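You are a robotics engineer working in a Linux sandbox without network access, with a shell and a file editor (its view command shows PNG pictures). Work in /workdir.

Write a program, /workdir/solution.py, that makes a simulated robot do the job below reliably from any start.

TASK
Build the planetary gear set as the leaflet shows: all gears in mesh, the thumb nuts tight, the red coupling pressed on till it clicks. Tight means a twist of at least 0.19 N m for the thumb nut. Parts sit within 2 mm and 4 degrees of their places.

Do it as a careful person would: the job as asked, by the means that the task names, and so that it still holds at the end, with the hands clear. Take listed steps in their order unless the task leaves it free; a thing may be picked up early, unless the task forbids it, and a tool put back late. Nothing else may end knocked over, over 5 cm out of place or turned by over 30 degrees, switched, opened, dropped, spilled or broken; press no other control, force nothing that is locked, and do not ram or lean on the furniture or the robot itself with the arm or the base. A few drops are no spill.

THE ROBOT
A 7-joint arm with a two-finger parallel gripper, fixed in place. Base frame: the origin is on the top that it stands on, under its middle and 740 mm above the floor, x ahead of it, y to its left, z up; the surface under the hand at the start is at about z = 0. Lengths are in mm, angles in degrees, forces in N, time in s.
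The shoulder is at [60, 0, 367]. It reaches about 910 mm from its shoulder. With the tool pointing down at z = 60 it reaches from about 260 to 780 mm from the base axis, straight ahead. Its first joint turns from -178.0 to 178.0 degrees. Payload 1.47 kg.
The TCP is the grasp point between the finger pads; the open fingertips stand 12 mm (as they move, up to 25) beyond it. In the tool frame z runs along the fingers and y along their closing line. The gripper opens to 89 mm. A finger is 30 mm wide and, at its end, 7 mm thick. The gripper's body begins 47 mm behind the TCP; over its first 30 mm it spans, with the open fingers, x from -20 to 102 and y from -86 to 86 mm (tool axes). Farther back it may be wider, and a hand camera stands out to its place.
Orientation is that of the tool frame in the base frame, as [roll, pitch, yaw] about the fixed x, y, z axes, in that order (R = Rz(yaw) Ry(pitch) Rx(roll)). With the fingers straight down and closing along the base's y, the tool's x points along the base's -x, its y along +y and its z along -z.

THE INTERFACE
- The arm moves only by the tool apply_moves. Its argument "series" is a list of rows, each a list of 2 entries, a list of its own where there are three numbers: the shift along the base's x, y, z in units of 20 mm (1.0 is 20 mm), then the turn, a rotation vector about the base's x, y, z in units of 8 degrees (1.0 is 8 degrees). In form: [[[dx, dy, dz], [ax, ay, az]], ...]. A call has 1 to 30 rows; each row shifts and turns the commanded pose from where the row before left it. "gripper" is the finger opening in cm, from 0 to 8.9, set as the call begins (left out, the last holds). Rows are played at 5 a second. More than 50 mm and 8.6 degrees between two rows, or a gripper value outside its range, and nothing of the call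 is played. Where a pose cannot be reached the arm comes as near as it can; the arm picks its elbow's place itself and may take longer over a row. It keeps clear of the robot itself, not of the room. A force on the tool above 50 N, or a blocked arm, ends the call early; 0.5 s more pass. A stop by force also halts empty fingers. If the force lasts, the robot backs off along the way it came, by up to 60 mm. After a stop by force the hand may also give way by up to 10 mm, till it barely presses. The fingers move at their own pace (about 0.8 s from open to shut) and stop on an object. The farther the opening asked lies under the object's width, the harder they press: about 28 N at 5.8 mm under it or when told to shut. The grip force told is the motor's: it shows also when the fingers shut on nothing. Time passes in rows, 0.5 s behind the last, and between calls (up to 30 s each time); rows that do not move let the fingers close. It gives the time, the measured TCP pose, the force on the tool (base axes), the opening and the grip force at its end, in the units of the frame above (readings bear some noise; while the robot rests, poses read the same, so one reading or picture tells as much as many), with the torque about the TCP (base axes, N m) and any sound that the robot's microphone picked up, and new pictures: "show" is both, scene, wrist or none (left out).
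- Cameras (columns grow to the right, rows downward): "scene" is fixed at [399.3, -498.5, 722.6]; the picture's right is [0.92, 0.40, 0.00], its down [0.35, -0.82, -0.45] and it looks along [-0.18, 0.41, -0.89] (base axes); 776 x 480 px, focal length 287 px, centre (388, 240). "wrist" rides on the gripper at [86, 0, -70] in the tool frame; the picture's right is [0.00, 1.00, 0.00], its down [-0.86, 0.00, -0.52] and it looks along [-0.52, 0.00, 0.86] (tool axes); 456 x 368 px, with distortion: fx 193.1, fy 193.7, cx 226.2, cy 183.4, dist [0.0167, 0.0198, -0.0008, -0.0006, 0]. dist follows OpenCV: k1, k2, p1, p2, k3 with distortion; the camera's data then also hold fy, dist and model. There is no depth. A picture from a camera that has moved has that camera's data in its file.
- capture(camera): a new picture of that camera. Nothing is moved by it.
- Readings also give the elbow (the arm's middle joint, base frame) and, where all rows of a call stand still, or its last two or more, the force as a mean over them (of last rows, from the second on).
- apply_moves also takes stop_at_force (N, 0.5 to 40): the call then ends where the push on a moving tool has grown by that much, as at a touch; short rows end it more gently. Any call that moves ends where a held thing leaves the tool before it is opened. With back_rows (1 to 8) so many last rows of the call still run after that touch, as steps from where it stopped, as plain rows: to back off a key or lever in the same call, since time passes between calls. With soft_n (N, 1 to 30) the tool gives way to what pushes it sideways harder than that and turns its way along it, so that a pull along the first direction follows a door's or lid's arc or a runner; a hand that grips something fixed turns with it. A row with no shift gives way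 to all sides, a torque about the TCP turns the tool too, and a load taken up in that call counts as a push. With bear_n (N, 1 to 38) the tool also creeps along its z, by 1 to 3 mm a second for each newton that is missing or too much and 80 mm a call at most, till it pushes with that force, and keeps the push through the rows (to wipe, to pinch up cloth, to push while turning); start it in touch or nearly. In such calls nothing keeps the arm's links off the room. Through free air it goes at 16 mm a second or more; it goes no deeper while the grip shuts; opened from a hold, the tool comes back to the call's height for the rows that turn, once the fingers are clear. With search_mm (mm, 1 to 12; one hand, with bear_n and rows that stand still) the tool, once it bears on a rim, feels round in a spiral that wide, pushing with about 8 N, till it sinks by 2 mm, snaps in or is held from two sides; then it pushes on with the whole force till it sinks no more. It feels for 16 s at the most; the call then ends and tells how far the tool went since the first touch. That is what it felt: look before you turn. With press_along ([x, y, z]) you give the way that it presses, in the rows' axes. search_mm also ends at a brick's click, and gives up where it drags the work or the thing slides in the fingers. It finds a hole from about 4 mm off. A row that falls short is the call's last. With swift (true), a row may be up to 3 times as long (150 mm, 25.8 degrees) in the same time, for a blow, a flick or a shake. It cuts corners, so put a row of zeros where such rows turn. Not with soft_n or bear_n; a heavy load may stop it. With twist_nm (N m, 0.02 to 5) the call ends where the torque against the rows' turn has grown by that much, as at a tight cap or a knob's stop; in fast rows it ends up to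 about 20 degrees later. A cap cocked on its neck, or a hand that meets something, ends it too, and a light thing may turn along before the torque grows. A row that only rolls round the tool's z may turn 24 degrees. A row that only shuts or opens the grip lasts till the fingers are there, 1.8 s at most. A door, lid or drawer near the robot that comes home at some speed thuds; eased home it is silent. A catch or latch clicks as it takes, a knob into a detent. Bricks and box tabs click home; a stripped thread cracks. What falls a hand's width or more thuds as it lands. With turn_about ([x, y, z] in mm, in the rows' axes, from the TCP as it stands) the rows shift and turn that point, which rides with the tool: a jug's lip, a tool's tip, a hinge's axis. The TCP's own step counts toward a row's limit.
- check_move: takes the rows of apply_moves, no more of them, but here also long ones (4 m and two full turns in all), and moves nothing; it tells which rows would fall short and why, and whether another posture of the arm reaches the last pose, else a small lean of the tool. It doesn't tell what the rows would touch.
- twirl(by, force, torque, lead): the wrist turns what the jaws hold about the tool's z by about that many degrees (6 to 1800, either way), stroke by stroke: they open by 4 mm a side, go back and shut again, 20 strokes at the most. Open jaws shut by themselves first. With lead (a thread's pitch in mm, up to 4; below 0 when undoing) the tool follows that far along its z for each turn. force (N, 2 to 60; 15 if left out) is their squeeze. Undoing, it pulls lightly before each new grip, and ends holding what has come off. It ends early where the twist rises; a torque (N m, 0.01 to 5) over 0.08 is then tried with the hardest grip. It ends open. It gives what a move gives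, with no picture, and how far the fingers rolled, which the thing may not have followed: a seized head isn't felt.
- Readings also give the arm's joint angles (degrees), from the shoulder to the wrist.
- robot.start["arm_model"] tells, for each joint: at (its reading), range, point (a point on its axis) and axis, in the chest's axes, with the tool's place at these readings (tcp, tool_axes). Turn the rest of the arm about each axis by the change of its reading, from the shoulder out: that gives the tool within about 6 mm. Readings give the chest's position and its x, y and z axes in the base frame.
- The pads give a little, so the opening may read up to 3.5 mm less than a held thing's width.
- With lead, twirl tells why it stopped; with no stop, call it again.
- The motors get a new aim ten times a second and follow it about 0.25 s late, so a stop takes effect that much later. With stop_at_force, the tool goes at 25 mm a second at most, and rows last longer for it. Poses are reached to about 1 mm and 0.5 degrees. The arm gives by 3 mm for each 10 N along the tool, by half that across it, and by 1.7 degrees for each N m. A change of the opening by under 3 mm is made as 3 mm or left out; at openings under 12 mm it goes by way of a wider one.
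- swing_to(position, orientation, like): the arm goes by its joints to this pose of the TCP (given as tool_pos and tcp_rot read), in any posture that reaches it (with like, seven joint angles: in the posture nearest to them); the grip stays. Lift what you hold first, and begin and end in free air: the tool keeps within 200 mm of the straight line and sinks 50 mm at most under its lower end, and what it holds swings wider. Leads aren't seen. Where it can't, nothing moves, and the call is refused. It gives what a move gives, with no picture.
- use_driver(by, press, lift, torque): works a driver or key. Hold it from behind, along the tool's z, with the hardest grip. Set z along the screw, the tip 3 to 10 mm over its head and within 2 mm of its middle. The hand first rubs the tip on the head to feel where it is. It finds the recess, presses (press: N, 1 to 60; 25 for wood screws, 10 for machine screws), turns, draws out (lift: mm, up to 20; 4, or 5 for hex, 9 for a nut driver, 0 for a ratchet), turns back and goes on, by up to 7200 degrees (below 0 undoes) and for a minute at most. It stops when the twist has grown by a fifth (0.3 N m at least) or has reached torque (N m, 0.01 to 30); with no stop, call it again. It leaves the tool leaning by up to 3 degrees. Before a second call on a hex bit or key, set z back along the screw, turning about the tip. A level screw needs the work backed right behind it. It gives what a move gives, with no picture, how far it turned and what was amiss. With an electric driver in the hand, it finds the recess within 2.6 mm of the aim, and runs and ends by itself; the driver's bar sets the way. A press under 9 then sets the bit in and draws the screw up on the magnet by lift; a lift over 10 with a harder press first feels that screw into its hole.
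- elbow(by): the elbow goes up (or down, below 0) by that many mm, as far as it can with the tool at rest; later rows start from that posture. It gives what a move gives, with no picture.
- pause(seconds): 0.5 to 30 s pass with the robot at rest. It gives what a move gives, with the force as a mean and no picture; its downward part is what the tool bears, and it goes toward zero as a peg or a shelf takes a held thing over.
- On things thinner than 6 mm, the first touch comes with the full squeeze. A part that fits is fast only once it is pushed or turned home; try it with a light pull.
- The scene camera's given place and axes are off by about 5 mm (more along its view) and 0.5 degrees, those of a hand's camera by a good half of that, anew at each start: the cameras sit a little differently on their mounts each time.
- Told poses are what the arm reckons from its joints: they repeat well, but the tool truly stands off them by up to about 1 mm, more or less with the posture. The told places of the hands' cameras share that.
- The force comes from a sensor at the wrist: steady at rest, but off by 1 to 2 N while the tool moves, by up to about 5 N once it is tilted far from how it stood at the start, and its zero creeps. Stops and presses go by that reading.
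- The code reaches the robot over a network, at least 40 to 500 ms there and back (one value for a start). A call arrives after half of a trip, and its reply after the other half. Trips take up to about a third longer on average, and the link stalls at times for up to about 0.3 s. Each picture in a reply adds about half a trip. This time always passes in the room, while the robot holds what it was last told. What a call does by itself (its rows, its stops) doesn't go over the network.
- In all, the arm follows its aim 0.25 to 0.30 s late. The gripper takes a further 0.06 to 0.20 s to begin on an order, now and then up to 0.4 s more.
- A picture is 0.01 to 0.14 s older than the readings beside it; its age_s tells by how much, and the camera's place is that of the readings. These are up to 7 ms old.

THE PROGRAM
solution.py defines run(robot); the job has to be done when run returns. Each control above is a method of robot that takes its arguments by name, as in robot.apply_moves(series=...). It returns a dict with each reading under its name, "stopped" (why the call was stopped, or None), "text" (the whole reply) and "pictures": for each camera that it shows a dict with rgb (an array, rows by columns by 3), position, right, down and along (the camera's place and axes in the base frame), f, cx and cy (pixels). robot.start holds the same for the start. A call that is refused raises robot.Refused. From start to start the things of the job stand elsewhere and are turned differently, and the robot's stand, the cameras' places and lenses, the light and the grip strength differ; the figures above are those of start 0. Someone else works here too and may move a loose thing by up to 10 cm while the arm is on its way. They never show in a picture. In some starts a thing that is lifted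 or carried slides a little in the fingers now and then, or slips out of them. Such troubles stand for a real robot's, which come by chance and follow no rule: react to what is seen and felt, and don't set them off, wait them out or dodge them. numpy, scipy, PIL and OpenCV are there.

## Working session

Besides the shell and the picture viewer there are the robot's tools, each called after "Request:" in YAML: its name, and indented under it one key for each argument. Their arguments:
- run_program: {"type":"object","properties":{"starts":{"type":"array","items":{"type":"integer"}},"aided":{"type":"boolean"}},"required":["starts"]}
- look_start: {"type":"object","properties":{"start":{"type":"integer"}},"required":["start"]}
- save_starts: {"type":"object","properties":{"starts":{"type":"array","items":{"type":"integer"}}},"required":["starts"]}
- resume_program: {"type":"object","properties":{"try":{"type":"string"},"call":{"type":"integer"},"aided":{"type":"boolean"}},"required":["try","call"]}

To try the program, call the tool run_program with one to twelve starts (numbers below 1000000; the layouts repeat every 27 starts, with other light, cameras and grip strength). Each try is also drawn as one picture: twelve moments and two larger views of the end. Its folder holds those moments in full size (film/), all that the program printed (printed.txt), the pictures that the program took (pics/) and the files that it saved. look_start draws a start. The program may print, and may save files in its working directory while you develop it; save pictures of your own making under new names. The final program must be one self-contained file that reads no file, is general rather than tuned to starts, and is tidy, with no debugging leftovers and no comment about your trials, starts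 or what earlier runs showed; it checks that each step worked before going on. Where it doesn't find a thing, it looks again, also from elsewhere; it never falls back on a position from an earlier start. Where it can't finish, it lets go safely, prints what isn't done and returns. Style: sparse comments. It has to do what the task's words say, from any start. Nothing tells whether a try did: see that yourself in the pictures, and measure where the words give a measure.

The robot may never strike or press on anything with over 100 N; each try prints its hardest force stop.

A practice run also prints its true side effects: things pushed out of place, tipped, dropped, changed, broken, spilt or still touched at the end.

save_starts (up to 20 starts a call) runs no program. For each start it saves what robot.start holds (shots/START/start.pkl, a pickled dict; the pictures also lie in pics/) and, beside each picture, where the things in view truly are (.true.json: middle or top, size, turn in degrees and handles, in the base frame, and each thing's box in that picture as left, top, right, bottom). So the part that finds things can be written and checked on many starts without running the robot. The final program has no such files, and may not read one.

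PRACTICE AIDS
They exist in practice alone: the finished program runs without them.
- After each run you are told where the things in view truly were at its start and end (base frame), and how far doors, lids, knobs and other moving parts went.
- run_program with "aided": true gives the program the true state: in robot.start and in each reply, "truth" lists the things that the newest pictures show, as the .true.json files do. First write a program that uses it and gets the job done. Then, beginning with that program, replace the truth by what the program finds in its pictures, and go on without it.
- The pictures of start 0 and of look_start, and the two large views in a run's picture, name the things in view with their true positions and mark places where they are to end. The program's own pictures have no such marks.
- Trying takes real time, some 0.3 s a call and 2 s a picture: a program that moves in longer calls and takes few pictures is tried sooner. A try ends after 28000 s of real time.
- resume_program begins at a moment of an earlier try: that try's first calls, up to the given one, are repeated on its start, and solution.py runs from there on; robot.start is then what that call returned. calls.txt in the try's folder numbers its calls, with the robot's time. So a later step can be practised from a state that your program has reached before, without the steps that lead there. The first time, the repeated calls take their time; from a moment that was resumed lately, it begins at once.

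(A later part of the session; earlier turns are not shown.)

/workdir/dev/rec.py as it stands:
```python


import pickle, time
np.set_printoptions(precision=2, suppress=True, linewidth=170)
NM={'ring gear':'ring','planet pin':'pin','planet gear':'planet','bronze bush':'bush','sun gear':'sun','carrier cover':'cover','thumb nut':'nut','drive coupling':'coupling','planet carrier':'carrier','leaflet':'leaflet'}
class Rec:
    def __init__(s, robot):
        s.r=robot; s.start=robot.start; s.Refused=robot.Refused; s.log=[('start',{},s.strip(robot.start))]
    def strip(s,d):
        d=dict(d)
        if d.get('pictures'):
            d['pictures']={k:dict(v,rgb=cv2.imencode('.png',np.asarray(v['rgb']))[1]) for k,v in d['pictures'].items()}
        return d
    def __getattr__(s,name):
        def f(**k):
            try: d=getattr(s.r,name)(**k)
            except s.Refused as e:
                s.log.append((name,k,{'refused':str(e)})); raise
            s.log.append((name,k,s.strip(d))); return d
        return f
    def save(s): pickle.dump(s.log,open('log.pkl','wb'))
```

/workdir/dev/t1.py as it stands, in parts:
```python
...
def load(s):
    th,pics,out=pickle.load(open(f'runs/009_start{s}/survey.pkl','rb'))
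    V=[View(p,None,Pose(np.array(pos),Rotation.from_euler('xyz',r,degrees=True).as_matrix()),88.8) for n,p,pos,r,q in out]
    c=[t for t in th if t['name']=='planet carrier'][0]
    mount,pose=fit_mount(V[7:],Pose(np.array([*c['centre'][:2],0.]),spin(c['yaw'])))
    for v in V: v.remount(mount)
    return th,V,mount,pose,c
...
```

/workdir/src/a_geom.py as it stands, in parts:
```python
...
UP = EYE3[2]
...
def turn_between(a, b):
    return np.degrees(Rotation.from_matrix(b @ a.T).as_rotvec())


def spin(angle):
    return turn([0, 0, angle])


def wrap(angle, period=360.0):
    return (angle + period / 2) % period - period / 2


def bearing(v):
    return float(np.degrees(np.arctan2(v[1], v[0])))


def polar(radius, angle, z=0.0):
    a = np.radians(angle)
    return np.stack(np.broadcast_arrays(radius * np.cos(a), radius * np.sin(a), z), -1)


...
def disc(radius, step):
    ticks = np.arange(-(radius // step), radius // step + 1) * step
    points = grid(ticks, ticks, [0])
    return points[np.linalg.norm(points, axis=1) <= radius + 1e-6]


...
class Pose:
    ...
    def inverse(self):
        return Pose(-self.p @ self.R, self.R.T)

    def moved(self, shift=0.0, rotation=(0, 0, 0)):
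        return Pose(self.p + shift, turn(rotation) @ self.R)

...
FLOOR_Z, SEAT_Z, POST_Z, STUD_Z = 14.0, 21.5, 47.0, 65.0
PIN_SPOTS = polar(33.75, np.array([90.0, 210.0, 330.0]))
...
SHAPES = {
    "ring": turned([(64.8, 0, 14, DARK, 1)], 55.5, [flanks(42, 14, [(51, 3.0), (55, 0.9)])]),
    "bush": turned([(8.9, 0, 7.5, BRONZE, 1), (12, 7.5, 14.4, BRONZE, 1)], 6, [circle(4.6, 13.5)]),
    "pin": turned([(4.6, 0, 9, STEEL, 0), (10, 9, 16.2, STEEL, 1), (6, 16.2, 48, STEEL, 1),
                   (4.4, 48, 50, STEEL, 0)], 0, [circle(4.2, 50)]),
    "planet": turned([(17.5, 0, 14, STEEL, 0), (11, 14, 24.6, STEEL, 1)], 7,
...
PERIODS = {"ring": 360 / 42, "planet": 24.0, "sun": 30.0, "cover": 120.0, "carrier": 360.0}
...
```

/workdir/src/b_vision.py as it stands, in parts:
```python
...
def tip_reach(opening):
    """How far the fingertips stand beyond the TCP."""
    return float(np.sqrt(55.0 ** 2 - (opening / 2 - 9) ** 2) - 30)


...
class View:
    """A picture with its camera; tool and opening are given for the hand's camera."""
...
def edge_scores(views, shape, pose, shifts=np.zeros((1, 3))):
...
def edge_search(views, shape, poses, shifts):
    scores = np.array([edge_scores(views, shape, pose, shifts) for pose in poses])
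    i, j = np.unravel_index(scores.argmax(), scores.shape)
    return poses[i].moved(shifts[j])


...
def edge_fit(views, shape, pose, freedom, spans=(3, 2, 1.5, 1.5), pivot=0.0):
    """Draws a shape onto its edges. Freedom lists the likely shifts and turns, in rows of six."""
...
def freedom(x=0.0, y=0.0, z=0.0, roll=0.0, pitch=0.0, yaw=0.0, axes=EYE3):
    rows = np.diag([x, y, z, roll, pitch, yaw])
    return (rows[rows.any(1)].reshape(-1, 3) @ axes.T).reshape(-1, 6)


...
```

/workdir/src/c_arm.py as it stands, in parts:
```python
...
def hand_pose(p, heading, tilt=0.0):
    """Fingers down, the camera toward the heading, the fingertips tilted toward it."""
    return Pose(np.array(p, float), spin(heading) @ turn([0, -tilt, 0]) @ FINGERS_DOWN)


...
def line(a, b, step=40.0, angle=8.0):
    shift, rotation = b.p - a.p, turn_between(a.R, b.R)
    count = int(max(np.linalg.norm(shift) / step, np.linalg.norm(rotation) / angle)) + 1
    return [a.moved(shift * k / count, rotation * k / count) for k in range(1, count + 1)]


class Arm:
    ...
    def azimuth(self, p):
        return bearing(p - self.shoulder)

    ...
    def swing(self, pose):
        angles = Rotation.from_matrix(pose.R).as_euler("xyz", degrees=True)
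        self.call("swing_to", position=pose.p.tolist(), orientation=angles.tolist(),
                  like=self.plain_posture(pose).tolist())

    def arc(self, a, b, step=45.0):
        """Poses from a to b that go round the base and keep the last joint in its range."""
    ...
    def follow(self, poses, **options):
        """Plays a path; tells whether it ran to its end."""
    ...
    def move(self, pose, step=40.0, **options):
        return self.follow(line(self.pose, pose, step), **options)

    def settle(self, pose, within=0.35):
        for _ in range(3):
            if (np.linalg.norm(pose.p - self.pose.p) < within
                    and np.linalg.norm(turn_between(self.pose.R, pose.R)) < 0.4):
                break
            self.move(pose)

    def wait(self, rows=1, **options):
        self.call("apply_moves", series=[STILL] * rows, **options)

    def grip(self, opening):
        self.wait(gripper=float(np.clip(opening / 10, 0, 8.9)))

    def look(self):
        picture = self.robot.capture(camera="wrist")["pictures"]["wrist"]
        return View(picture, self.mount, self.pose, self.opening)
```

```bash
cd /workdir; grep -vE "^(clock|tool_pos|tcp_rot|wrist_force|mean force|moment|opening|grip_force|joint|elbow|chest)" runs/010_start18/printed.txt | cut -c1-200 | sed 's/the force on the tool changed.*/FORCE/; s/ | None | \[\]//' | head -150
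```

```text
mount [ 1.23 -1.15 -5.72 -0.4   0.11  0.01] [ 502.97 -111.37    0.  ] -101.25537875901
ring fit [-0.17  0.3   0.  ] yaw 0.2 [0.72]
15 down [ 353.  -158.3   31.4] F [-0.2 -0.1  0. ] M [ 0.01 -0.02  0.  ] op 23.5 0.0
17 shut [ 352.7 -158.    31.4] F [ 0.2 -0.7  1.5] M [-0.09 -0.05  0.09] op 15.7 28.2
18 up [ 351.8 -158.1  129.7] F [ 0.1  0.2 -0.5] M [-0.02  0.03  0.01] op 0.0 23.1 | stopped in row 3: the held thing left the tool; the commanded pose is now the measured one | []
  inhand [0.13 0.09 0.02] [-0.08 -0.26  0.49] [0.04]
  inhand [-0.33 -0.66  0.01] [0.03 0.66 0.29] [0.14]
24 over [484.9 -53.1  97.2] F [-0.2 -0.3 -0.1] M [ 0.04 -0.03  0.  ] op 0.0 23.1
25 touch [485.  -55.4  51.5] F [-0.2 -0.1  0.1] M [ 0.01 -0.02  0.01] op 0.0 22.6
   foot [ 0.55 -1.28 -1.52]
26 open [484.8 -55.4  51.5] F [-0.2  0.   0.1] M [ 0.   -0.03  0.01] op 19.9 0.1
27 left [484.3 -54.8 141.4] F [ 0.1 -0.1 -0.3] M [ 0.    0.01 -0.01] op 19.9 0.1
   truth []
carrier moved [ 0.35 -0.17  0.  ] -0.02773695604622617
ring [ 2.09 -0.02 21.5 ] 3.2783398312077026 [0.31]
bush fit [-0.31  0.7   0.  ] yaw 0.0 [0.63]
37 down [ 413.5 -313.4   33.5] F [-0.1  0.1 -0.2] M [-0.02 -0.02  0.  ] op 38.1 0.1
39 shut [ 413.6 -313.4   33.7] F [-0.1  0.   0.4] M [-0.01 -0.01  0.  ] op 23.2 21.2
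40 up [ 413.1 -312.9  133.6] F [ 0.  -0.3 -0.4] M [0.04 0.   0.  ] op 23.2 20.9
  inhand [ 0.05 -0.15  0.03] [-0.05 -0.55 -0.  ] [0.55]
  inhand [0.14 0.34 0.03] [ 0.04 -0.54  0.  ] [0.65]
43 over [ 503.  -111.4  100.3] F [ 0.1 -0.5 -0.1] M [0.08 0.   0.  ] op 23.2 20.8
44 touch [ 503.  -111.6   46.7] F [-0.5  0.2  0.5] M [-0.03 -0.04  0.  ] op 23.2 21.9 | stopped in row 21: FORCE
   foot [ 0.27 -0.05  6.47]
45 open [ 502.6 -112.    46.6] F [-1.2 -1.1  0. ] M [ 0.   -0.04 -0.01] op 29.1 0.0
46 left [ 502.6 -111.8  136.5] F [-0.1 -0.2  0. ] M [ 0.02 -0.02  0.  ] op 29.7 0.0
   truth [('bush', [503.0, -112.0, 14.0], 0, [7.0, 22.0])]
pin fit [0.02 1.05 0.  ] yaw 0.0 [0.41]
54 down [525.7  12.8  52.4] F [-0.2  0.2  0.1] M [-0.03 -0.03  0.  ] op 25.5 0.1
56 shut [525.7  12.7  52.4] F [-0.2 -0.2  0.1] M [ 0.01 -0.01  0.01] op 12.0 24.3
57 up [525.5  12.6 152.6] F [-0.2 -0.4 -1. ] M [ 0.06 -0.03  0.01] op 12.0 24.7
  inhand [-0.78 -0.21 -0.02] [-0.06 -0.51 -0.  ] [0.5]
  inhand [-0.59  0.78 -0.04] [ 0.3  -0.16  0.  ] [0.46]
63 over [ 535.4 -118.1  120.4] F [-0.1 -0.2 -1. ] M [ 0.02 -0.01  0.  ] op 12.0 24.7
64 touch [ 536.2 -118.6   57.3] F [ 0.  -0.7  0.8] M [-0.11 -0.06  0.  ] op 12.0 24.2 | stopped in row 23: FORCE
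   foot [ 0.63 -0.01 -0.09]
65 open [ 535.9 -117.8   57.3] F [ 0.2 -0.2  0. ] M [0.03 0.02 0.  ] op 17.9 0.0
66 left [ 535.  -117.8  147.8] F [-0.3 -0.1 -0.1] M [ 0.02 -0.04 -0.01] op 17.9 0.0
   truth [('pin', [536.0, -118.0, 30.0], 0, [5.0, 55.0])]
pin fit [-0.    0.32  0.  ] yaw 0.0 [0.43]
74 down [435.1  18.4  52.5] F [ 0.2  0.1 -0.2] M [-0.03  0.03  0.  ] op 26.0 0.1
76 shut [435.1  18.5  52.6] F [0.1 0.3 0.1] M [-0.06  0.    0.  ] op 12.0 24.6
77 up [434.   18.6 152.7] F [ 0.5  0.4 -0.6] M [-0.07  0.07  0.  ] op 12.0 25.0
  inhand [-0.42 -0.42 -0.01] [-0.5  -0.31  0.  ] [0.5]
  inhand [ 0.07  0.14 -0.02] [ 0.09 -0.06  0.  ] [0.53]
83 over [492.5 -79.6 119.9] F [-0.1  0.  -0.7] M [ 0.   -0.01  0.01] op 12.0 24.6
84 touch [492.4 -79.9  57.5] F [-0.5 -0.1  0.4] M [-0.02  0.02  0.  ] op 12.0 24.7 | stopped in row 22: FORCE
   foot [-0.3   0.16 -0.09]
85 open [492.4 -79.9  57.4] F [-0.1 -0.1  0. ] M [ 0.03 -0.02  0.  ] op 17.6 0.0
86 left [491.8 -79.  147.2] F [0.1 0.1 0.1] M [-0.01  0.01  0.01] op 17.6 0.1
   truth [('pin', [536.0, -118.0, 30.0], 0, [5.0, 55.0]), ('pin', [493.0, -80.0, 30.0], 0, [5.0, 55.0])]
pin fit [-0.69  0.66  0.  ] yaw 0.0 [0.44]
92 down [ 639.  -132.5   52.9] F [-0.3 -0.1 -0.3] M [ 0.   -0.05  0.  ] op 25.5 0.0
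94 shut [ 638.9 -132.4   52.5] F [-0.6 -0.2 -0.4] M [ 0.01 -0.08  0.  ] op 12.0 24.7
95 up [ 638.8 -132.2  152.7] F [ 0.  -0.1 -0.2] M [ 0.01 -0.01  0.  ] op 12.0 24.6
  inhand [-0.32 -0.12 -0.03] [-0.28 -0.12 -0.  ] [0.5]
  inhand [-0.27  0.17 -0.03] [0.12 0.   0.  ] [0.43]
101 over [ 480.8 -137.4  119.5] F [ 0.1  0.3 -0.5] M [-0.04  0.01  0.01] op 12.0 24.9
102 touch [ 480.7 -137.2   65. ] F [-0.3  0.4 -0.5] M [0.   0.   0.01] op 12.0 24.7 | stopped in row 21: FORCE
   foot [ 0.27 -0.09  7.53]
103 open [ 480.7 -137.2   65. ] F [ 0.   0.1 -0.1] M [-0.01 -0.02  0.01] op 17.6 0.1
104 left [ 480.7 -137.1  154.5] F [-0.3 -0.1 -0.3] M [ 0.01 -0.04  0.01] op 17.6 0.2
   truth [('pin', [536.0, -118.0, 30.0], 0, [5.0, 55.0]), ('pin', [493.0, -80.0, 30.0], 0, [5.0, 55.0]), ('pin', [481.0, -137.0, 30.0], 0, [5.0, 55.0])]
planet fit [-0.06  0.67  0.  ] yaw 0.0 [0.51]
112 down [ 628.2 -306.2   40.7] F [ 0.  -0.3 -0.4] M [0.05 0.   0.  ] op 35.6 0.1
114 shut [ 628.1 -306.    41.4] F [ 0.  -0.8  0. ] M [0.05 0.01 0.01] op 21.6 23.6
115 up [ 628.1 -305.7  141. ] F [ 0.  -0.3 -1.7] M [0.03 0.01 0.  ] op 21.6 23.6
  inhand [-0.1  -0.65  0.01] [-0.25  0.21  0.31] [0.42]
  inhand [-0.17  0.77 -0.03] [ 0.3   0.06 -0.25] [0.57]
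121 over [ 536.  -117.6  110.4] F [ 0.   0.  -1.4] M [-0.01 -0.02  0.  ] op 21.6 23.4
122 touch [ 536.9 -118.1   63.2] F [-0.6  0.   0.2] M [-0.01  0.    0.01] op 21.6 23.8 | stopped in row 17: FORCE
   foot [ 1.35 -0.4   0.29]
123 open [ 536.8 -118.    63.2] F [0. 0. 0.] M [ 0.   -0.01  0.01] op 28.3 0.0
124 left [ 535.8 -117.9  153.4] F [-0.1  0.1 -0.5] M [-0.01 -0.01 -0.01] op 28.3 0.0
   truth [('planet', [537.0, -118.0, 34.0], 0, [22.0, 46.0])]
planet fit [-0.19  0.45  0.  ] yaw -0.4 [0.53]
131 down [ 431.  -252.7   40.5] F [-0.3  0.1  0.2] M [-0.03 -0.04  0.  ] op 36.4 0.0
133 shut [ 430.5 -252.8   40.4] F [-0.3 -0.3  0.1] M [-0.09  0.    0.01] op 22.1 23.1
134 up [ 430.4 -251.5  140. ] F [-0.6  0.  -1.5] M [-0.02 -0.09  0.  ] op 22.1 23.7
  inhand [-0.17 -0.08  0.  ] [-0.17 -0.02  0.8 ] [0.38]
  inhand [ 0.56 -0.3   0.08] [ 0.1   0.31 -0.23] [0.76]
140 over [493.2 -79.9 110.1] F [-0.3  0.3 -1.7] M [-0.05 -0.03  0.01] op 22.1 23.8
141 touch [493.2 -80.1  62.3] F [-0.3  0.2 -0.1] M [-0.03 -0.05  0.  ] op 22.1 22.8 | stopped in row 18: FORCE
   foot [ 0.59 -0.11  0.4 ]
142 open [493.2 -80.1  62.2] F [-0.1  0.1 -0.1] M [-0.02 -0.02  0.  ] op 27.7 0.0
143 left [492.3 -80.2 152.4] F [-0.3 -0.1  0. ] M [ 0.01 -0.03  0.  ] op 27.7 0.1
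   truth [('planet', [537.0, -118.0, 34.0], 0, [22.0, 46.0]), ('planet', [493.0, -80.0, 34.0], 0, [22.0, 46.0])]
planet fit [-0.01  0.24  0.  ] yaw -0.2 [0.51]
151 down [ 637.2 -206.5   41.2] F [-0.3  0.2 -0.2] M [-0.04 -0.04  0.  ] op 35.6 0.0
153 shut [ 637.1 -206.9   41.2] F [ 0.  -0.1  0.1] M [-0.01 -0.02  0.  ] op 22.1 24.8
154 up [ 636.8 -207.1  140.5] F [ 0.1 -0.2 -1.5] M [0.02 0.   0.01] op 22.1 24.8
  inhand [-0.47 -0.52 -0.03] [-0.15  0.12  0.34] [0.46]
  inhand [-0.31  0.15 -0.01] [-0.05  0.24 -0.35] [0.51]
159 over [ 481.1 -137.5  110.8] F [-0.3  0.3 -1.5] M [-0.06 -0.03  0.  ] op 22.1 25.4
160 touch [ 480.9 -137.3   62.9] F [0.  0.1 0. ] M [-0.04 -0.04  0.  ] op 22.1 25.3 | stopped in row 18: FORCE
   foot [-0.02  0.09  0.24]
161 open [ 480.8 -137.3   62.8] F [ 0.1  0.1 -0.1] M [-0.02  0.01  0.  ] op 27.7 0.1
162 left [ 480.7 -136.7  152.8] F [-0.1  0.6  0.1] M [-0.1  0.   0. ] op 27.7 0.0
   truth [('planet', [537.0, -118.0, 34.0], 0, [22.0, 46.0]), ('planet', [493.0, -80.0, 34.0], 0, [22.0, 46.0]), ('planet', [481.0, -137.0, 34.0], 0, [22.0, 46.0])]
sun fit [0.91 0.82 0.  ] yaw 1.1 [0.53]
168 down [769.8  66.1  69.8] F [ 0.1 -0.1  0.2] M [0.01 0.03 0.  ] op 27.7 0.0
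170 shut [769.7  65.8  69.4] F [0.1 0.1 0. ] M [-0.07  0.    0.  ] op 12.0 24.0
171 up [769.5  66.2 168.9] F [-0.1  0.3 -1.6] M [-0.05 -0.01  0.  ] op 12.0 24.6
sun yaws [-2.12 -2.12 -2.12]
  inhand [ 0.1  -0.11  0.01] [-0.35 -0.01  0.2 ] [0.49]
  inhand [-0.   -0.23 -0.01] [-0.21  0.11  0.11] [0.48]
177 over [ 502.5 -111.4  138.6] F [-0.1 -0.5 -1.4] M [ 0.08 -0.01 -0.01] op 12.0 24.2
178 touch [ 502.7 -111.5   82.4] F [ 0.1  0.2 -0.3] M [-0.02  0.01  0.01] op 12.0 24.2 | stopped in row 21: FORCE
   foot [0.54 0.26 1.49]
179 open [ 502.7 -111.5   82.3] F [0.  0.3 0. ] M [-0.05  0.    0.  ] op 17.9 0.0
180 left [ 501.4 -111.3  172.2] F [-0.4  0.  -0.2] M [ 0.   -0.05  0.01] op 17.9 0.1
   truth [('sun', [503.0, -111.0, 47.0], 0, [13.0, 82.0])]
cover fit [-0.51  0.37  0.  ] yaw 0.5 [0.69]
188 down [328.9 -69.7  32.1] F [-0.1  0.1 -0.1] M [-0.02 -0.01  0.  ] op 44.0 0.0
190 shut [328.7 -69.6  32.1] F [-0.1  0.2  0.2] M [-0.04 -0.03  0.  ] op 29.1 21.8
191 up [327.6 -70.3 132. ] F [ 0.  -0.1 -1.2] M [ 0.01 -0.01  0.  ] op 29.1 22.3
  inhand [ 1.   -0.91  0.21] [-0.14 -0.24  0.29] [0.66]
  inhand [-0.29  0.54  0.01] [ 0.   -0.05  0.29] [0.63]
194 over [ 502.3 -112.   121.4] F [-0.2  0.2 -1. ] M [-0.04 -0.03  0.01] op 29.1 22.1
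195 touch [ 502.6 -111.8   79.6] F [-0.6  0.   0. ] M [ 0.   -0.05  0.01] op 29.1 22.0 | stopped in row 16: FORCE
   foot [0.49 0.51 0.29]
196 open [ 502.6 -111.8   79.6] F [-0.2  0.2  0.1] M [-0.02 -0.04  0.01] op 36.1 0.0
197 left [ 502.9 -111.8  169.2] F [-0.2  0.1  0. ] M [-0.02 -0.03  0.01] op 36.1 0.0
   truth [('cover', [504.0, -112.0, 57.0], 0, [48.0, 66.0])]
nut fit [-0.37  0.02  0.  ] yaw 0.0 [0.65]
205 down [658.6   3.   39.4] F [-0.4  0.2  0. ] M [-0.05 -0.06  0.  ] op 38.9 0.1
207 shut [658.9   3.6  38.6] F [-0.1  0.2  0. ] M [-0.02 -0.02  0.01] op 23.2 16.1
208 up [658.8   3.  138.3] F [-0.3 -0.1 -0.4] M [ 0.   -0.06  0.  ] op 23.2 16.8
  inhand [-0.06 -1.47 -0.01] [ 0.08 -0.12  0.  ] [0.61]
  inhand [-0.47  1.12 -0.09] [ 0.39  0.07 -0.  ] [0.64]
214 over [ 514.  -146.6  128.3] F [-0.2  0.  -0.7] M [ 0.   -0.03  0.01] op 23.2 17.0
215 touch [ 514.3 -146.3   98.3] F [0.2 0.4 0.2] M [-0.05 -0.01  0.04] op 23.2 16.7 | stopped in row 11: FORCE
   foot [ 0.52 -0.09 -2.29]
216 twirl [ 514.1 -145.7   95.8] F [-0.2  0.  -0.2] M [-0.01 -0.03  0.01] op 35.6 0.1
fingers rolled: 1040.0
strokes: 7
217 twirl [ 514.4 -146.    93.9] F [-0.2  0.6  0. ] M [-0.09 -0.04  0.  ] op 35.6 0.0
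fingers rolled: 1080.0
strokes: 7
218 twirl [ 514.3 -146.5   93.3] F [-0.4  0.6  0. ] M [-0.1  -0.06  0.  ] op 35.6 0.0 | the twist at the wrist rose to the torque asked for | []
fingers rolled: 54.0
strokes: 2
stopped: the twist at the wrist rose to the torque asked for
219 open [ 514.3 -146.5   93.2] F [-0.2  0.5  0. ] M [-0.07 -0.04  0.  ] op 30.5 0.0
220 left [ 513.3 -145.7  183.2] F [-0.3  0.4 -0.2] M [-0.06 -0.05  0.  ] op 30.5 0.1
   truth [('nut', [514.0, -146.0, 65.0], 0, [53.0, 77.0])]
nut fit [-0.79  0.55  0.  ] yaw 0.0 [0.68]
228 down [ 702.6 -202.8   38.7] F [-0.2  0.2  0. ] M [-0.04 -0.03  0.  ] op 38.4 0.0
230 shut [ 702.6 -203.    38.9] F [-0.4  0.   0.3] M [-0.04 -0.08  0.  ] op 24.9 24.1
231 up [ 702.9 -203.2  138.1] F [ 0.3  0.4 -0.3] M [-0.06  0.01  0.01] op 24.9 23.6
```

View /workdir/runs/010_start18/film.png

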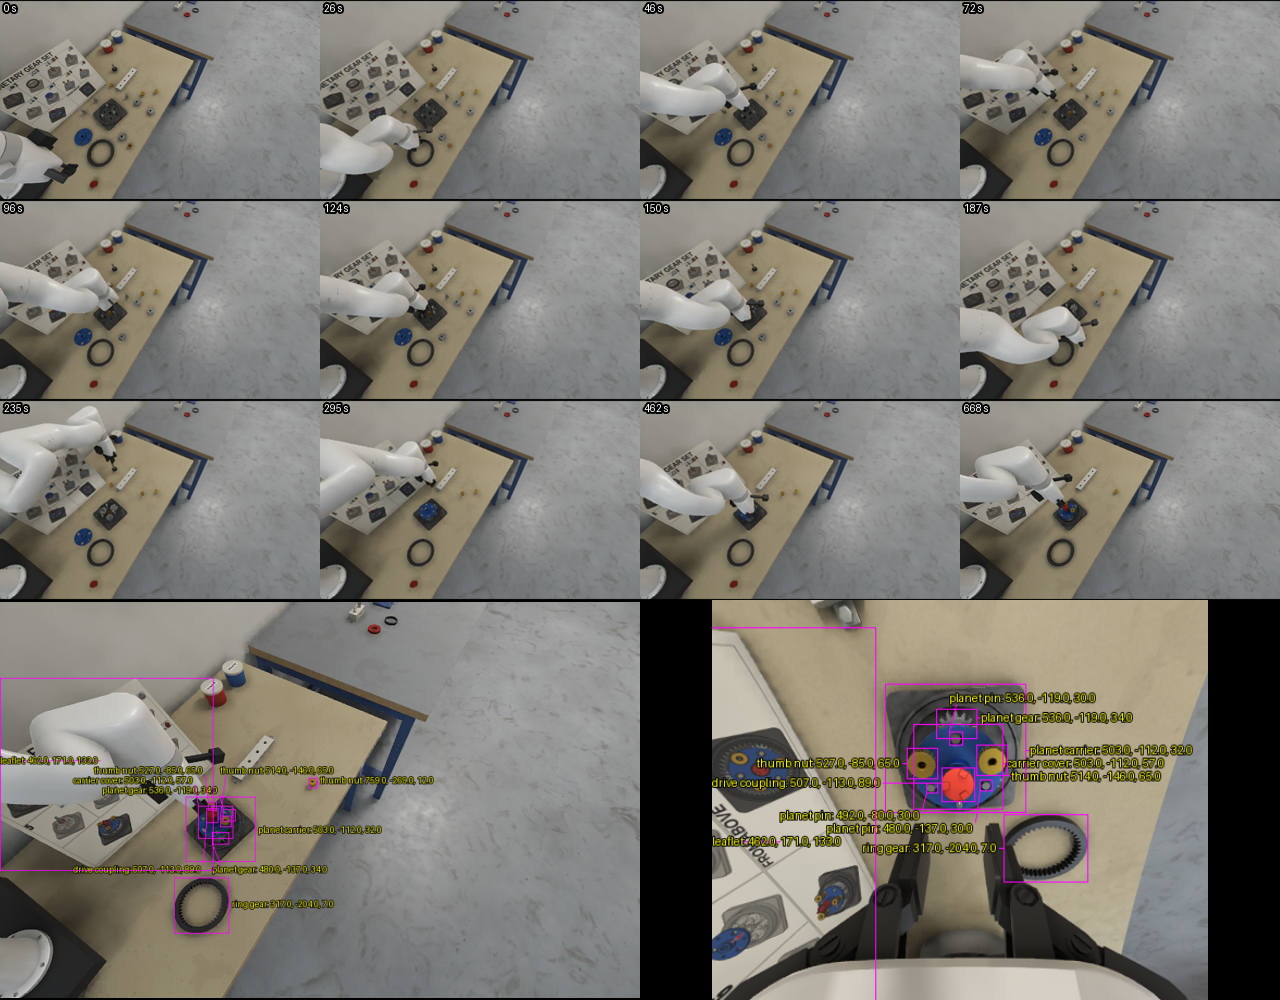

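```bash
cd /workdir
python3 - <<'E'
import pickle,numpy as np
L=pickle.load(open('runs/010_start18/log.pkl','rb'))
print(L[19][0],[k for k in L[19][2]]); print(L[18][2]['tool_pos'],L[19][2].get('tool_pos'))
keys={}
for i,(n,k,d) in enumerate(L):
    for key in d: keys.setdefault(key,[]).append(i)
print({k:(len(v),v[:6]) for k,v in keys.items() if len(v)<200})
for i in range(236,262):
    n,k,d=L[i]; print(i,n,{a:b for a,b in k.items() if a!='series'},len(k.get('series',[])),d.get('tool_pos'),d.get('clock'),d.get('fingers rolled'),d.get('sound'))
print(L[18][2]['text'])
E
ls -la --time-style=full-iso runs/010_start18 solution.py | cut -c30-
```

```text
capture ['stopped', 'text', 'taken', 'truth', 'pictures']
[351.8, -158.1, 129.7] None
{'arm_model': (1, [0]), 'mean force': (60, [1, 11, 16, 17, 26, 33]), 'taken': (56, [4, 6, 8, 10, 19, 24]), 'stopped in row 3': (1, [18]), 'stopped in row 21': (3, [44, 102, 178]), 'stopped in row 23': (1, [64]), 'stopped in row 22': (1, [84]), 'stopped in row 17': (1, [122]), 'stopped in row 18': (2, [141, 160]), 'stopped in row 16': (1, [195]), 'stopped in row 11': (1, [215]), 'fingers rolled': (6, [216, 217, 218, 239, 240, 241]), 'strokes': (6, [216, 217, 218, 239, 240, 241]), 'stopped in row 7': (1, [259])}
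236 apply_moves {} 1 [527.8, -85.3, 128.6] 481.3 None None
237 capture {'camera': 'wrist'} 0 None None None None
238 apply_moves {'stop_at_force': 6} 11 [526.4, -85.7, 98.5] 484.5 None None
239 twirl {'by': 1800, 'force': 15, 'torque': 0.25, 'lead': 1.0} 0 [527.2, -85.0, 98.0] 549.1 1160.0 None
240 twirl {'by': 1800, 'force': 15, 'torque': 0.25, 'lead': 1.0} 0 [527.3, -85.7, 98.5] 612.4 900.0 None
241 twirl {'by': 1800, 'force': 15, 'torque': 0.25, 'lead': 1.0} 0 [526.9, -85.7, 98.0] 637.0 146.0 None
242 apply_moves {'gripper': 3.1} 1 [526.9, -85.7, 98.0] 638.2 None None
243 apply_moves {} 3 [527.4, -85.5, 187.8] 639.5 None None
244 capture {'camera': 'wrist'} 0 None None None None
245 apply_moves {} 14 [195.7, -269.9, 71.1] 643.9 None None
246 capture {'camera': 'wrist'} 0 None None None None
247 apply_moves {'gripper': 4.2} 1 [195.5, -269.7, 71.3] 645.2 None None
248 apply_moves {'stop_at_force': 10} 1 [195.2, -266.7, 44.6] 647.0 None None
249 apply_moves {} 1 [195.4, -267.8, 34.3] 648.0 None None
250 apply_moves {} 1 [195.9, -266.4, 35.4] 649.0 None None
251 apply_moves {} 1 [195.4, -268.0, 34.4] 649.9 None None
252 apply_moves {'gripper': 1.9} 1 [194.9, -267.1, 34.1] 651.2 None None
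253 apply_moves {} 2 [194.9, -267.1, 34.1] 652.3 None None
254 apply_moves {} 3 [195.0, -267.6, 134.9] 654.2 None None
255 capture {'camera': 'wrist'} 0 None None None None
256 apply_moves {} 12 [502.7, -111.1, 124.0] 657.5 None None
257 apply_moves {} 1 [502.8, -110.8, 124.8] 658.5 None None
258 capture {'camera': 'wrist'} 0 None None None None
259 apply_moves {'stop_at_force': 6} 10 [503.2, -111.9, 113.5] 660.8 None None
260 apply_moves {'bear_n': 30} 15 [506.0, -112.9, 102.2] 664.5 None None
261 apply_moves {'gripper': 3.4} 1 [505.5, -112.5, 102.2] 666.8 None None
clock: 31.0
tool_pos: [351.8, -158.1, 129.7]
tcp_rot: [180.0, -0.5, -38.5]
wrist_force: [0.1, 0.2, -0.5]
moment: [-0.02, 0.03, 0.01]
opening: 0.0
grip_force: 23.1
joint angles: [-62.7, -0.9, 34.6, 157.7, 1.1, 22.6, 9.4]
elbow: [104.0, -21.0, 661.0]
joints allow a turn about the tool's z of: [160.0, -180.0]
chest position: [-0.1, 0.1, 367.0]
chest axes: [[1.0, 0.0, 0.0], [0.0, 1.0, 0.0], [0.0, 0.0, 1.0]]
stopped in row 3: the held thing left the tool; the commanded pose is now the measured one
9 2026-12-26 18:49:38.921979698 +0000 solution.py



 4096 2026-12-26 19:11:04.150392049 +0000 .
 4096 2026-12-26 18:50:04.358338913 +0000 ..
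 5870 1970-01-01 00:00:00.000000000 +0000 calls.txt
 4096 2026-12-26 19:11:04.130392048 +0000 film
33586 1970-01-01 00:00:00.000000000 +0000 film.png
00306 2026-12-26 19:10:43.050391159 +0000 log.pkl
 4096 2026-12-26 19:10:43.030119298 +0000 pics
17874 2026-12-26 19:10:43.038391158 +0000 printed.txt
37949 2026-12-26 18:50:04.365795757 +0000 solution.py
```

```bash
cd /workdir; python3 - <<'E'
s=open('src/c_arm.py').read()
s=s.replace('''        picture = self.robot.capture(camera="wrist")["pictures"]["wrist"]
        return View(picture, self.mount, self.pose, self.opening)''','''        self.wait(show="wrist")
        return View(self.reply["pictures"]["wrist"], self.mount, self.pose, self.opening)''')
open('src/c_arm.py','w').write(s)
E
cat > dev/head.py <<'E'

def run(robot):
    rec=Rec(robot)
    try: test(rec)
    finally: rec.save()
def setup(robot):
    global arm,say,go,tr
    if 'arm_model' not in robot.start:
        robot.start=dict(robot.start,arm_model={'at': [-53.76, -26.62, 4.84, 140.96, 2.37, 65.62, 129.57], 'range': [[-175.0, 175.0], [-116.0, 118.0], [-175.0, 175.0], [-3.0, 181.0], [-175.0, 175.0], [-95.0, 178.0], [-175.0, 175.0]], 'point': [[60.0, 0.0, 0.0], [60.0, 0.0, 0.0], [-17.6, 105.9, 262.0], [13.6, 70.8, 285.4], [235.2, -192.2, 214.5], [235.2, -192.2, 214.5], [283.6, -250.7, 117.4]], 'axis': [[0.0, 0.0, 1.0], [0.8066, 0.5912, 0.0], [-0.2649, 0.3614, 0.894], [0.759, 0.6499, -0.0378], [0.5804, -0.7018, -0.413], [0.7706, 0.6373, -0.0001], [-0.0003, 0.0001, -1.0]], 'tcp': [283.6, -250.7, -32.4]})
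        arm=Arm(robot); arm.link_tool=Pose(arm.link_tool.p,np.diag([-1.,1,-1]))
    else: arm=Arm(robot)
    known='stopped text clock tool_pos tcp_rot wrist_force moment opening grip_force elbow pictures truth'.split()+['joint angles','chest position','chest axes','mean force','joints allow a turn about the tool\'s z of']
    def say(w):
        extra=[l[:90] for l in arm.reply['text'].split('\n') if l.split(':')[0] not in known]
        print(len(robot.log)-1,w,arm.pose.p,'F',arm.force,'M',arm.moment,'op',arm.opening,arm.reply['grip_force'],*extra)
    def go(pose,safe=140):
        up=Pose(np.array([*arm.pose.p[:2],max(safe,arm.pose.p[2])]),arm.pose.R)
        over=Pose(np.array([*pose.p[:2],max(safe,pose.p[2])]),pose.R)
        if not arm.follow(line(arm.pose,up)+arm.arc(up,over)+line(over,pose)): say('go')
    def tr(kind):
        v=arm.look(); print('   truth',[(t['centre'],t['tilt'],t['foot_top_z']) for t in arm.reply.get('truth',[]) if NM.get(t['name'])==kind]); return v
E
cat > dev/ringt.py <<'E'
def test(robot):
    setup(robot)
    arm.mount=np.array([1.23,-1.15,-5.72,-.4,.11,.01]); C=Pose(np.array([502.97,-111.37,0]),spin(-101.26))
    az=arm.azimuth(C.p)
    arm.swing(hand_pose(polar(380,-30,200)+(60,0,0),-30,0))
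    ring=Pose(np.array([315.,-205,0])); a=arm.azimuth(ring.p)
    for tip in (6,3.5,1):
        go(hand_pose(ring.p+polar(57,a+90)+UP*60,a),60); v=arm.look()
        ring=edge_search([v],SHAPES['ring'],[Pose(ring.p,spin(y)) for y in np.arange(0,8.5,1)],disc(4,1))
        ring=edge_fit([v],SHAPES['ring'],ring,freedom(2,2,yaw=2))
        arm.grip(30)
        g=hand_pose(ring.p+polar(56.7,a+90)+UP*25,a)
        arm.move(g.moved(UP*8)); arm.move(g.moved(-UP*4),step=2,stop_at_force=3); say('bench')
        arm.move(g.moved(UP*tip)); arm.settle(g.moved(UP*tip)); arm.grip(0); arm.wait(2); say('shut')
        held=arm.pose.inverse()@ring; g=arm.pose
        arm.move(g.moved(UP*20),step=3); say('up'); tr('ring')
        arm.move(g.moved(UP*60)); say('up2'); v=tr('ring')
        if tip>1:
            arm.move(g.moved(UP*1),step=10); arm.grip(30); arm.move(g.moved(UP*35))
    pose=edge_fit([v],SHAPES['ring'],arm.pose@held,freedom(1,1,1,3,3,2,arm.pose.R),spans=(6,4,3,2,1.5,1.5))
    held=arm.pose.inverse()@pose; print(pose.p,pose.lean,edge_scores([v],SHAPES['ring'],pose))
    pins=[bearing(C(s)-C.p) for s in PIN_SPOTS]
    h=min([p-90 for p in pins],key=lambda x:abs(wrap(x-az)))
    tool=hand_pose([0,0,0],h); tool=tool.moved(C([0,0,SEAT_Z])-(tool@held).p)
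    go(tool.moved(UP*50),130); arm.settle(tool.moved(UP*50)); say('over'); tr('ring')
    arm.move(tool.moved(UP*12),step=8,stop_at_force=6); arm.settle(tool.moved(UP*12)); tr('ring')
    arm.move(tool.moved(-UP*2),step=2,stop_at_force=4); say('touch'); tr('ring')
    arm.grip(22); say('open'); arm.move(arm.pose.moved(UP*70)); tr('ring')
E
cat src/a_geom.py src/b_vision.py src/c_arm.py dev/rec.py dev/head.py dev/ringt.py > solution.py
```

```text
(no output)
```

Request:
resume_program:
  try: "runs/010_start18"
  call: 1
  aided: true

```text
start 18: the program ran to its end; ended at 89 s after 67 calls; force stops 1, the hardest at 50 N; side effects: none; picture: runs/011_start18/film.png
truly, at the start (base frame, mm): planet carrier middle [503.0, -112.0, 32.0], turned -102.0 degrees; ring gear middle [315.0, -205.0, 7.0], turned 0.0 degrees; planet pin middle [526.0, 12.0, 25.0], turned -14.0 degrees; planet gear middle [628.0, -307.0, 12.0], turned 160.0 degrees; planet pin middle [435.0, 18.0, 25.0], turned 49.0 degrees; planet gear middle [431.0, -253.0, 12.0], turned -154.0 degrees; planet pin middle [640.0, -133.0, 25.0], turned -33.0 degrees; planet gear middle [637.0, -207.0, 12.0], turned 70.0 degrees; bronze bush middle [414.0, -314.0, 7.0], turned -54.0 degrees; sun gear middle [769.0, 65.0, 35.0], turned 168.0 degrees; carrier cover middle [329.0, -70.0, 9.0], turned 4.0 degrees; thumb nut middle [659.0, 3.0, 12.0], turned 152.0 degrees; thumb nut middle [704.0, -204.0, 12.0], turned 122.0 degrees; thumb nut middle [759.0, -269.0, 12.0], turned 23.0 degrees; drive coupling middle [196.0, -269.0, 13.0], turned 149.0 degrees
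truly, at the end (base frame, mm): planet carrier middle [503.0, -112.0, 32.0], turned -102.0 degrees; ring gear middle [504.0, -112.0, 29.0], turned 57.0 degrees; planet pin middle [526.0, 12.0, 25.0], turned -14.0 degrees; planet gear middle [628.0, -307.0, 12.0], turned 160.0 degrees; planet pin middle [435.0, 18.0, 25.0], turned 49.0 degrees; planet gear middle [431.0, -253.0, 12.0], turned -154.0 degrees; planet pin middle [640.0, -133.0, 25.0], turned -33.0 degrees; planet gear middle [637.0, -207.0, 12.0], turned 70.0 degrees; bronze bush middle [414.0, -314.0, 7.0], turned -54.0 degrees; sun gear middle [769.0, 65.0, 35.0], turned 168.0 degrees; carrier cover middle [329.0, -70.0, 9.0], turned 4.0 degrees; thumb nut middle [659.0, 3.0, 12.0], turned 152.0 degrees; thumb nut middle [704.0, -204.0, 12.0], turned 122.0 degrees; thumb nut middle [759.0, -269.0, 12.0], turned 23.0 degrees; drive coupling middle [196.0, -269.0, 13.0], turned 149.0 degrees; leaflet middle [462.0, 171.0, 133.0], turned -7.0 degrees
2 shut [ 350.2 -161.4   31.2] F [1.1 0.2 0.8] M [-0.06  0.05 -0.03] op 15.7 28.0
13 up [ 350.  -160.9   51.2] F [ 0.   0.1 -4.4] M [ 0.15 -0.14  0.  ] op 16.5 28.0
   truth [([315.0, -204.0, 17.0], 9, [-4.0, 38.0])]
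15 up2 [ 350.6 -161.1   91.3] F [-0.1  0.1 -0.4] M [-0.01 -0.01  0.01] op 0.0 22.6 stopped in row 2: the held thing left the tool; the commanded pose is now the measured one
   truth [([314.0, -208.0, 7.0], 0, [0.0, 14.0])]
24 bench [ 349.5 -164.    24.9] F [-0.1  0.   0.3] M [-0.01 -0.02  0.  ] op 30.0 0.0 stops so far: 1, the hardest at 50 N stopped in row 7: the force on the tool changed by as much as was asked; the commanded pos
30 shut [ 348.5 -163.1   28.5] F [-0.7  0.2  0.1] M [ 0.07  0.1  -0.06] op 15.7 27.4 stops so far: 1, the hardest at 50 N
31 up [ 349.1 -163.    49.4] F [-0.2 -0.1 -4.8] M [ 0.22 -0.19  0.  ] op 15.7 27.7 stops so far: 1, the hardest at 50 N
   truth [([315.0, -208.0, 27.0], 1, [18.0, 35.0])]
33 up2 [ 348.2 -163.2   88.8] F [-0.2  0.1 -5.1] M [ 0.2 -0.2  0. ] op 15.7 27.9 stops so far: 1, the hardest at 50 N
   truth [([314.0, -209.0, 66.0], 1, [57.0, 75.0])]
42 bench [ 349.4 -165.2   24.9] F [-0.2  0.   0.1] M [ 0.   -0.07  0.  ] op 29.7 0.7 stops so far: 1, the hardest at 50 N stopped in row 7: the force on the tool changed by as much as was asked; the commanded pos
48 shut [ 350.  -165.5   25.8] F [-1.   0.3  0.6] M [-0.09  0.05 -0.03] op 15.7 28.1 stops so far: 1, the hardest at 50 N
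49 up [ 350.2 -165.4   46.5] F [ 0.1 -0.3 -4.9] M [ 0.24 -0.15  0.  ] op 15.7 27.6 stops so far: 1, the hardest at 50 N
   truth [([315.0, -210.0, 26.0], 1, [18.0, 35.0])]
51 up2 [ 350.1 -165.4   86.2] F [ 0.   0.2 -5. ] M [ 0.18 -0.17  0.  ] op 15.7 27.7 stops so far: 1, the hardest at 50 N
   truth [([315.0, -211.0, 67.0], 0, [59.0, 74.0])]
[ 314.4  -210.3    59.79] 0.42320203281175356 [0.77]
56 over [484.7 -57.4  98.1] F [-0.1  0.3 -4.5] M [ 0.2   0.08 -0.01] op 15.7 27.9 stops so far: 1, the hardest at 50 N
   truth [([504.0, -111.0, 79.0], 1, [70.0, 87.0])]
   truth [([504.0, -111.0, 41.0], 1, [32.0, 49.0])]
63 touch [484.8 -57.8  50.7] F [-0.4 -0.4 -2.8] M [0.27 0.08 0.01] op 15.7 28.3 stops so far: 1, the hardest at 50 N stopped in row 8: the force on the tool changed by as much as was asked; the commanded pos
   truth [([504.0, -111.0, 31.0], 1, [22.0, 39.0])]
65 open [484.9 -57.7  50.7] F [0.2 0.1 0.2] M [-0.01  0.02  0.  ] op 21.6 0.1 stops so far: 1, the hardest at 50 N
   truth [([504.0, -112.0, 29.0], 0, [22.0, 36.0])]
```

```bash
cd /workdir; ls runs | tail -2; cut -c1-220 runs/011*/printed.txt | head -20
```

```text
010_start18
011_start18
6 bench [ 350.4 -160.4   25. ] F [0.1 0.2 0.2] M [-0.04  0.02  0.  ] op 29.7 0.1 stopped in row 6: the force on the tool changed by as much as was asked; the commanded pos
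12 shut [ 350.2 -161.4   31.2] F [1.1 0.2 0.8] M [-0.06  0.05 -0.03] op 15.7 28.0
13 up [ 350.  -160.9   51.2] F [ 0.   0.1 -4.4] M [ 0.15 -0.14  0.  ] op 16.5 28.0
   truth [([315.0, -204.0, 17.0], 9, [-4.0, 38.0])]
15 up2 [ 350.6 -161.1   91.3] F [-0.1  0.1 -0.4] M [-0.01 -0.01  0.01] op 0.0 22.6 stopped in row 2: the held thing left the tool; the commanded pose is now the measured one
   truth [([314.0, -208.0, 7.0], 0, [0.0, 14.0])]
24 bench [ 349.5 -164.    24.9] F [-0.1  0.   0.3] M [-0.01 -0.02  0.  ] op 30.0 0.0 stops so far: 1, the hardest at 50 N stopped in row 7: the force on the tool changed by as much as was asked; the commanded pos
30 shut [ 348.5 -163.1   28.5] F [-0.7  0.2  0.1] M [ 0.07  0.1  -0.06] op 15.7 27.4 stops so far: 1, the hardest at 50 N
31 up [ 349.1 -163.    49.4] F [-0.2 -0.1 -4.8] M [ 0.22 -0.19  0.  ] op 15.7 27.7 stops so far: 1, the hardest at 50 N
   truth [([315.0, -208.0, 27.0], 1, [18.0, 35.0])]
33 up2 [ 348.2 -163.2   88.8] F [-0.2  0.1 -5.1] M [ 0.2 -0.2  0. ] op 15.7 27.9 stops so far: 1, the hardest at 50 N
   truth [([314.0, -209.0, 66.0], 1, [57.0, 75.0])]
42 bench [ 349.4 -165.2   24.9] F [-0.2  0.   0.1] M [ 0.   -0.07  0.  ] op 29.7 0.7 stops so far: 1, the hardest at 50 N stopped in row 7: the force on the tool changed by as much as was asked; the commanded pos
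48 shut [ 350.  -165.5   25.8] F [-1.   0.3  0.6] M [-0.09  0.05 -0.03] op 15.7 28.1 stops so far: 1, the hardest at 50 N
49 up [ 350.2 -165.4   46.5] F [ 0.1 -0.3 -4.9] M [ 0.24 -0.15  0.  ] op 15.7 27.6 stops so far: 1, the hardest at 50 N
   truth [([315.0, -210.0, 26.0], 1, [18.0, 35.0])]
51 up2 [ 350.1 -165.4   86.2] F [ 0.   0.2 -5. ] M [ 0.18 -0.17  0.  ] op 15.7 27.7 stops so far: 1, the hardest at 50 N
   truth [([315.0, -211.0, 67.0], 0, [59.0, 74.0])]
[ 314.4  -210.3    59.79] 0.42320203281175356 [0.77]
56 over [484.7 -57.4  98.1] F [-0.1  0.3 -4.5] M [ 0.2   0.08 -0.01] op 15.7 27.9 stops so far: 1, the hardest at 50 N
```

```bash
cd /workdir
cat > dev/mesh.py <<'E'
def test(robot):
    setup(robot)
    arm.mount=np.array([1.23,-1.15,-5.72,-.4,.11,.01]); C=Pose(np.array([502.97,-111.37,0]),spin(-101.26))
    az=arm.azimuth(C.p)
    T=[(n,np.array([x,y,0.])) for n,x,y in [('pin',526,12),('planet',628,-307),('pin',435,18),('planet',431,-253),('pin',640,-133),('planet',637,-207),('bush',414,-314),('sun',769,65),('cover',329,-70),('coupling',196,-269)]]
    def near(angles,ref): return min(angles,key=lambda a:abs(wrap(a-ref)))
    def pick(kind,k,tip,width):
        p=[t for t in T if t[0]==kind][k][1]; a=arm.azimuth(p); pose=Pose(p)
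        go(hand_pose(p+UP*(SHAPES[kind].height+45),a)); arm.grip(width+14)
        v=arm.look()
        if kind in PERIODS: pose=edge_search([v],SHAPES[kind],[Pose(p,spin(y)) for y in np.arange(0,PERIODS[kind],1.5)],disc(1,.5))
        pose=edge_fit([v],SHAPES[kind],pose,freedom(2,2,yaw=2*(kind in PERIODS)))
        g=hand_pose(pose.p+UP*(tip+tip_reach(width)),a)
        arm.move(g.moved(UP*5)); arm.settle(g)
        arm.grip(0); held=arm.pose.inverse()@pose
        arm.move(arm.pose.moved(UP*100))
        return held
    def check(kind,held):
        v=arm.look(); pose=edge_fit([v],SHAPES[kind],arm.pose@held,freedom(1,1,.3,1,1,2*(kind in PERIODS),arm.pose.R),pivot=10)
        new=arm.pose.inverse()@pose
        print('  inhand',new.p,turn_between(held.R,new.R),edge_scores([v],SHAPES[kind],pose))
        return new
    def put(kind,held,spot,heading,clear,yaws=None):
        held=check(kind,held)
        tool=hand_pose([0,0,0],heading)
        if yaws is not None: tool=tool.moved(0,[0,0,wrap(yaws-(tool@held).yaw,PERIODS[kind])])
        tool=tool.moved(spot-(tool@held).p)
        go(tool.moved(UP*clear),160); arm.settle(tool.moved(UP*clear))
        arm.move(tool.moved(-UP*3),step=3,stop_at_force=6); print(len(robot.log)-1,kind,'foot',(arm.pose@held).p-spot,arm.force)
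        return held,tool
    def free(width):
        arm.grip(width+6); arm.move(arm.pose.moved(UP*90))
    pins=[bearing(C(s)-C.p) for s in PIN_SPOTS]
    def find(kind,at):
        go(hand_pose(C.p+UP*110,az),110); v=arm.look()
        P=PERIODS[kind]
        g=edge_search([v],SHAPES[kind],[Pose(C(at),spin(y)) for y in np.arange(0,P,P/16)],disc(1,.5))
        g=edge_fit([v],SHAPES[kind],g,freedom(1,1,yaw=1)); print(kind,g.p-C(at),g.yaw,edge_scores([v],SHAPES[kind],g)); return g
    ring=find('ring',[0,0,22])
    put('bush',pick('bush',0,9,24),C([0,0,7]),near([a+s for a in pins for s in (90,-90)],az),30); free(24)
    for k in range(3):
        put('pin',pick('pin',k,28,12),C(PIN_SPOTS[k]+UP*5),near([pins[k]+90,pins[k]-90],az),35); free(12)
    P=[]
    for k in range(3):
        yaw=pins[k]+(ring.yaw-pins[k])*42/15; P.append(yaw)
        put('planet',pick('planet',k,15.5,22),C(PIN_SPOTS[k]+UP*22),near([pins[k]+90,pins[k]-90],az),40,yaws=yaw+(0,4,-8)[k]); free(22)
    Q=[find('planet',PIN_SPOTS[k]+UP*22).yaw for k in range(3)]; print('planet yaw errors',wrap(np.array(Q)-P,24))
    ys=[pins[k]+15-wrap(Q[k]-pins[k]-180,24)*15/12 for k in range(3)]; print('sun yaws',wrap(np.array(ys),30))
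    put('sun',pick('sun',0,45,12),C([0,0,13]),az,40,yaws=ys[0]); free(12); tr('planet'); tr('sun')
    put('cover',pick('cover',0,7.5,30),C([0,0,48]),az,42,yaws=C.yaw); free(30); tr('cover')
    print('before coupling',len(robot.log)-1)
    held,tool=put('coupling',pick('coupling',0,3,28),C([0,0,67]),az,25)
    xy=tool.p.copy()
    for i in range(26):
        d=(xy-arm.pose.p)*(0.7,0.7,0)-UP*(1 if i<12 else 1.2)
        arm.move(arm.pose.moved(d)); print('  ',(arm.pose@held).p-C.p,arm.force,arm.moment,[l for l in arm.reply['text'].split('\n') if 'click' in l or 'sound' in l or 'stop' in l[:8]])
        if arm.force[2]>30: break
    tr('coupling'); free(28); tr('coupling')
E
cat src/a_geom.py src/b_vision.py src/c_arm.py dev/rec.py dev/head.py dev/mesh.py > solution.py
```

```text
(no output)
```

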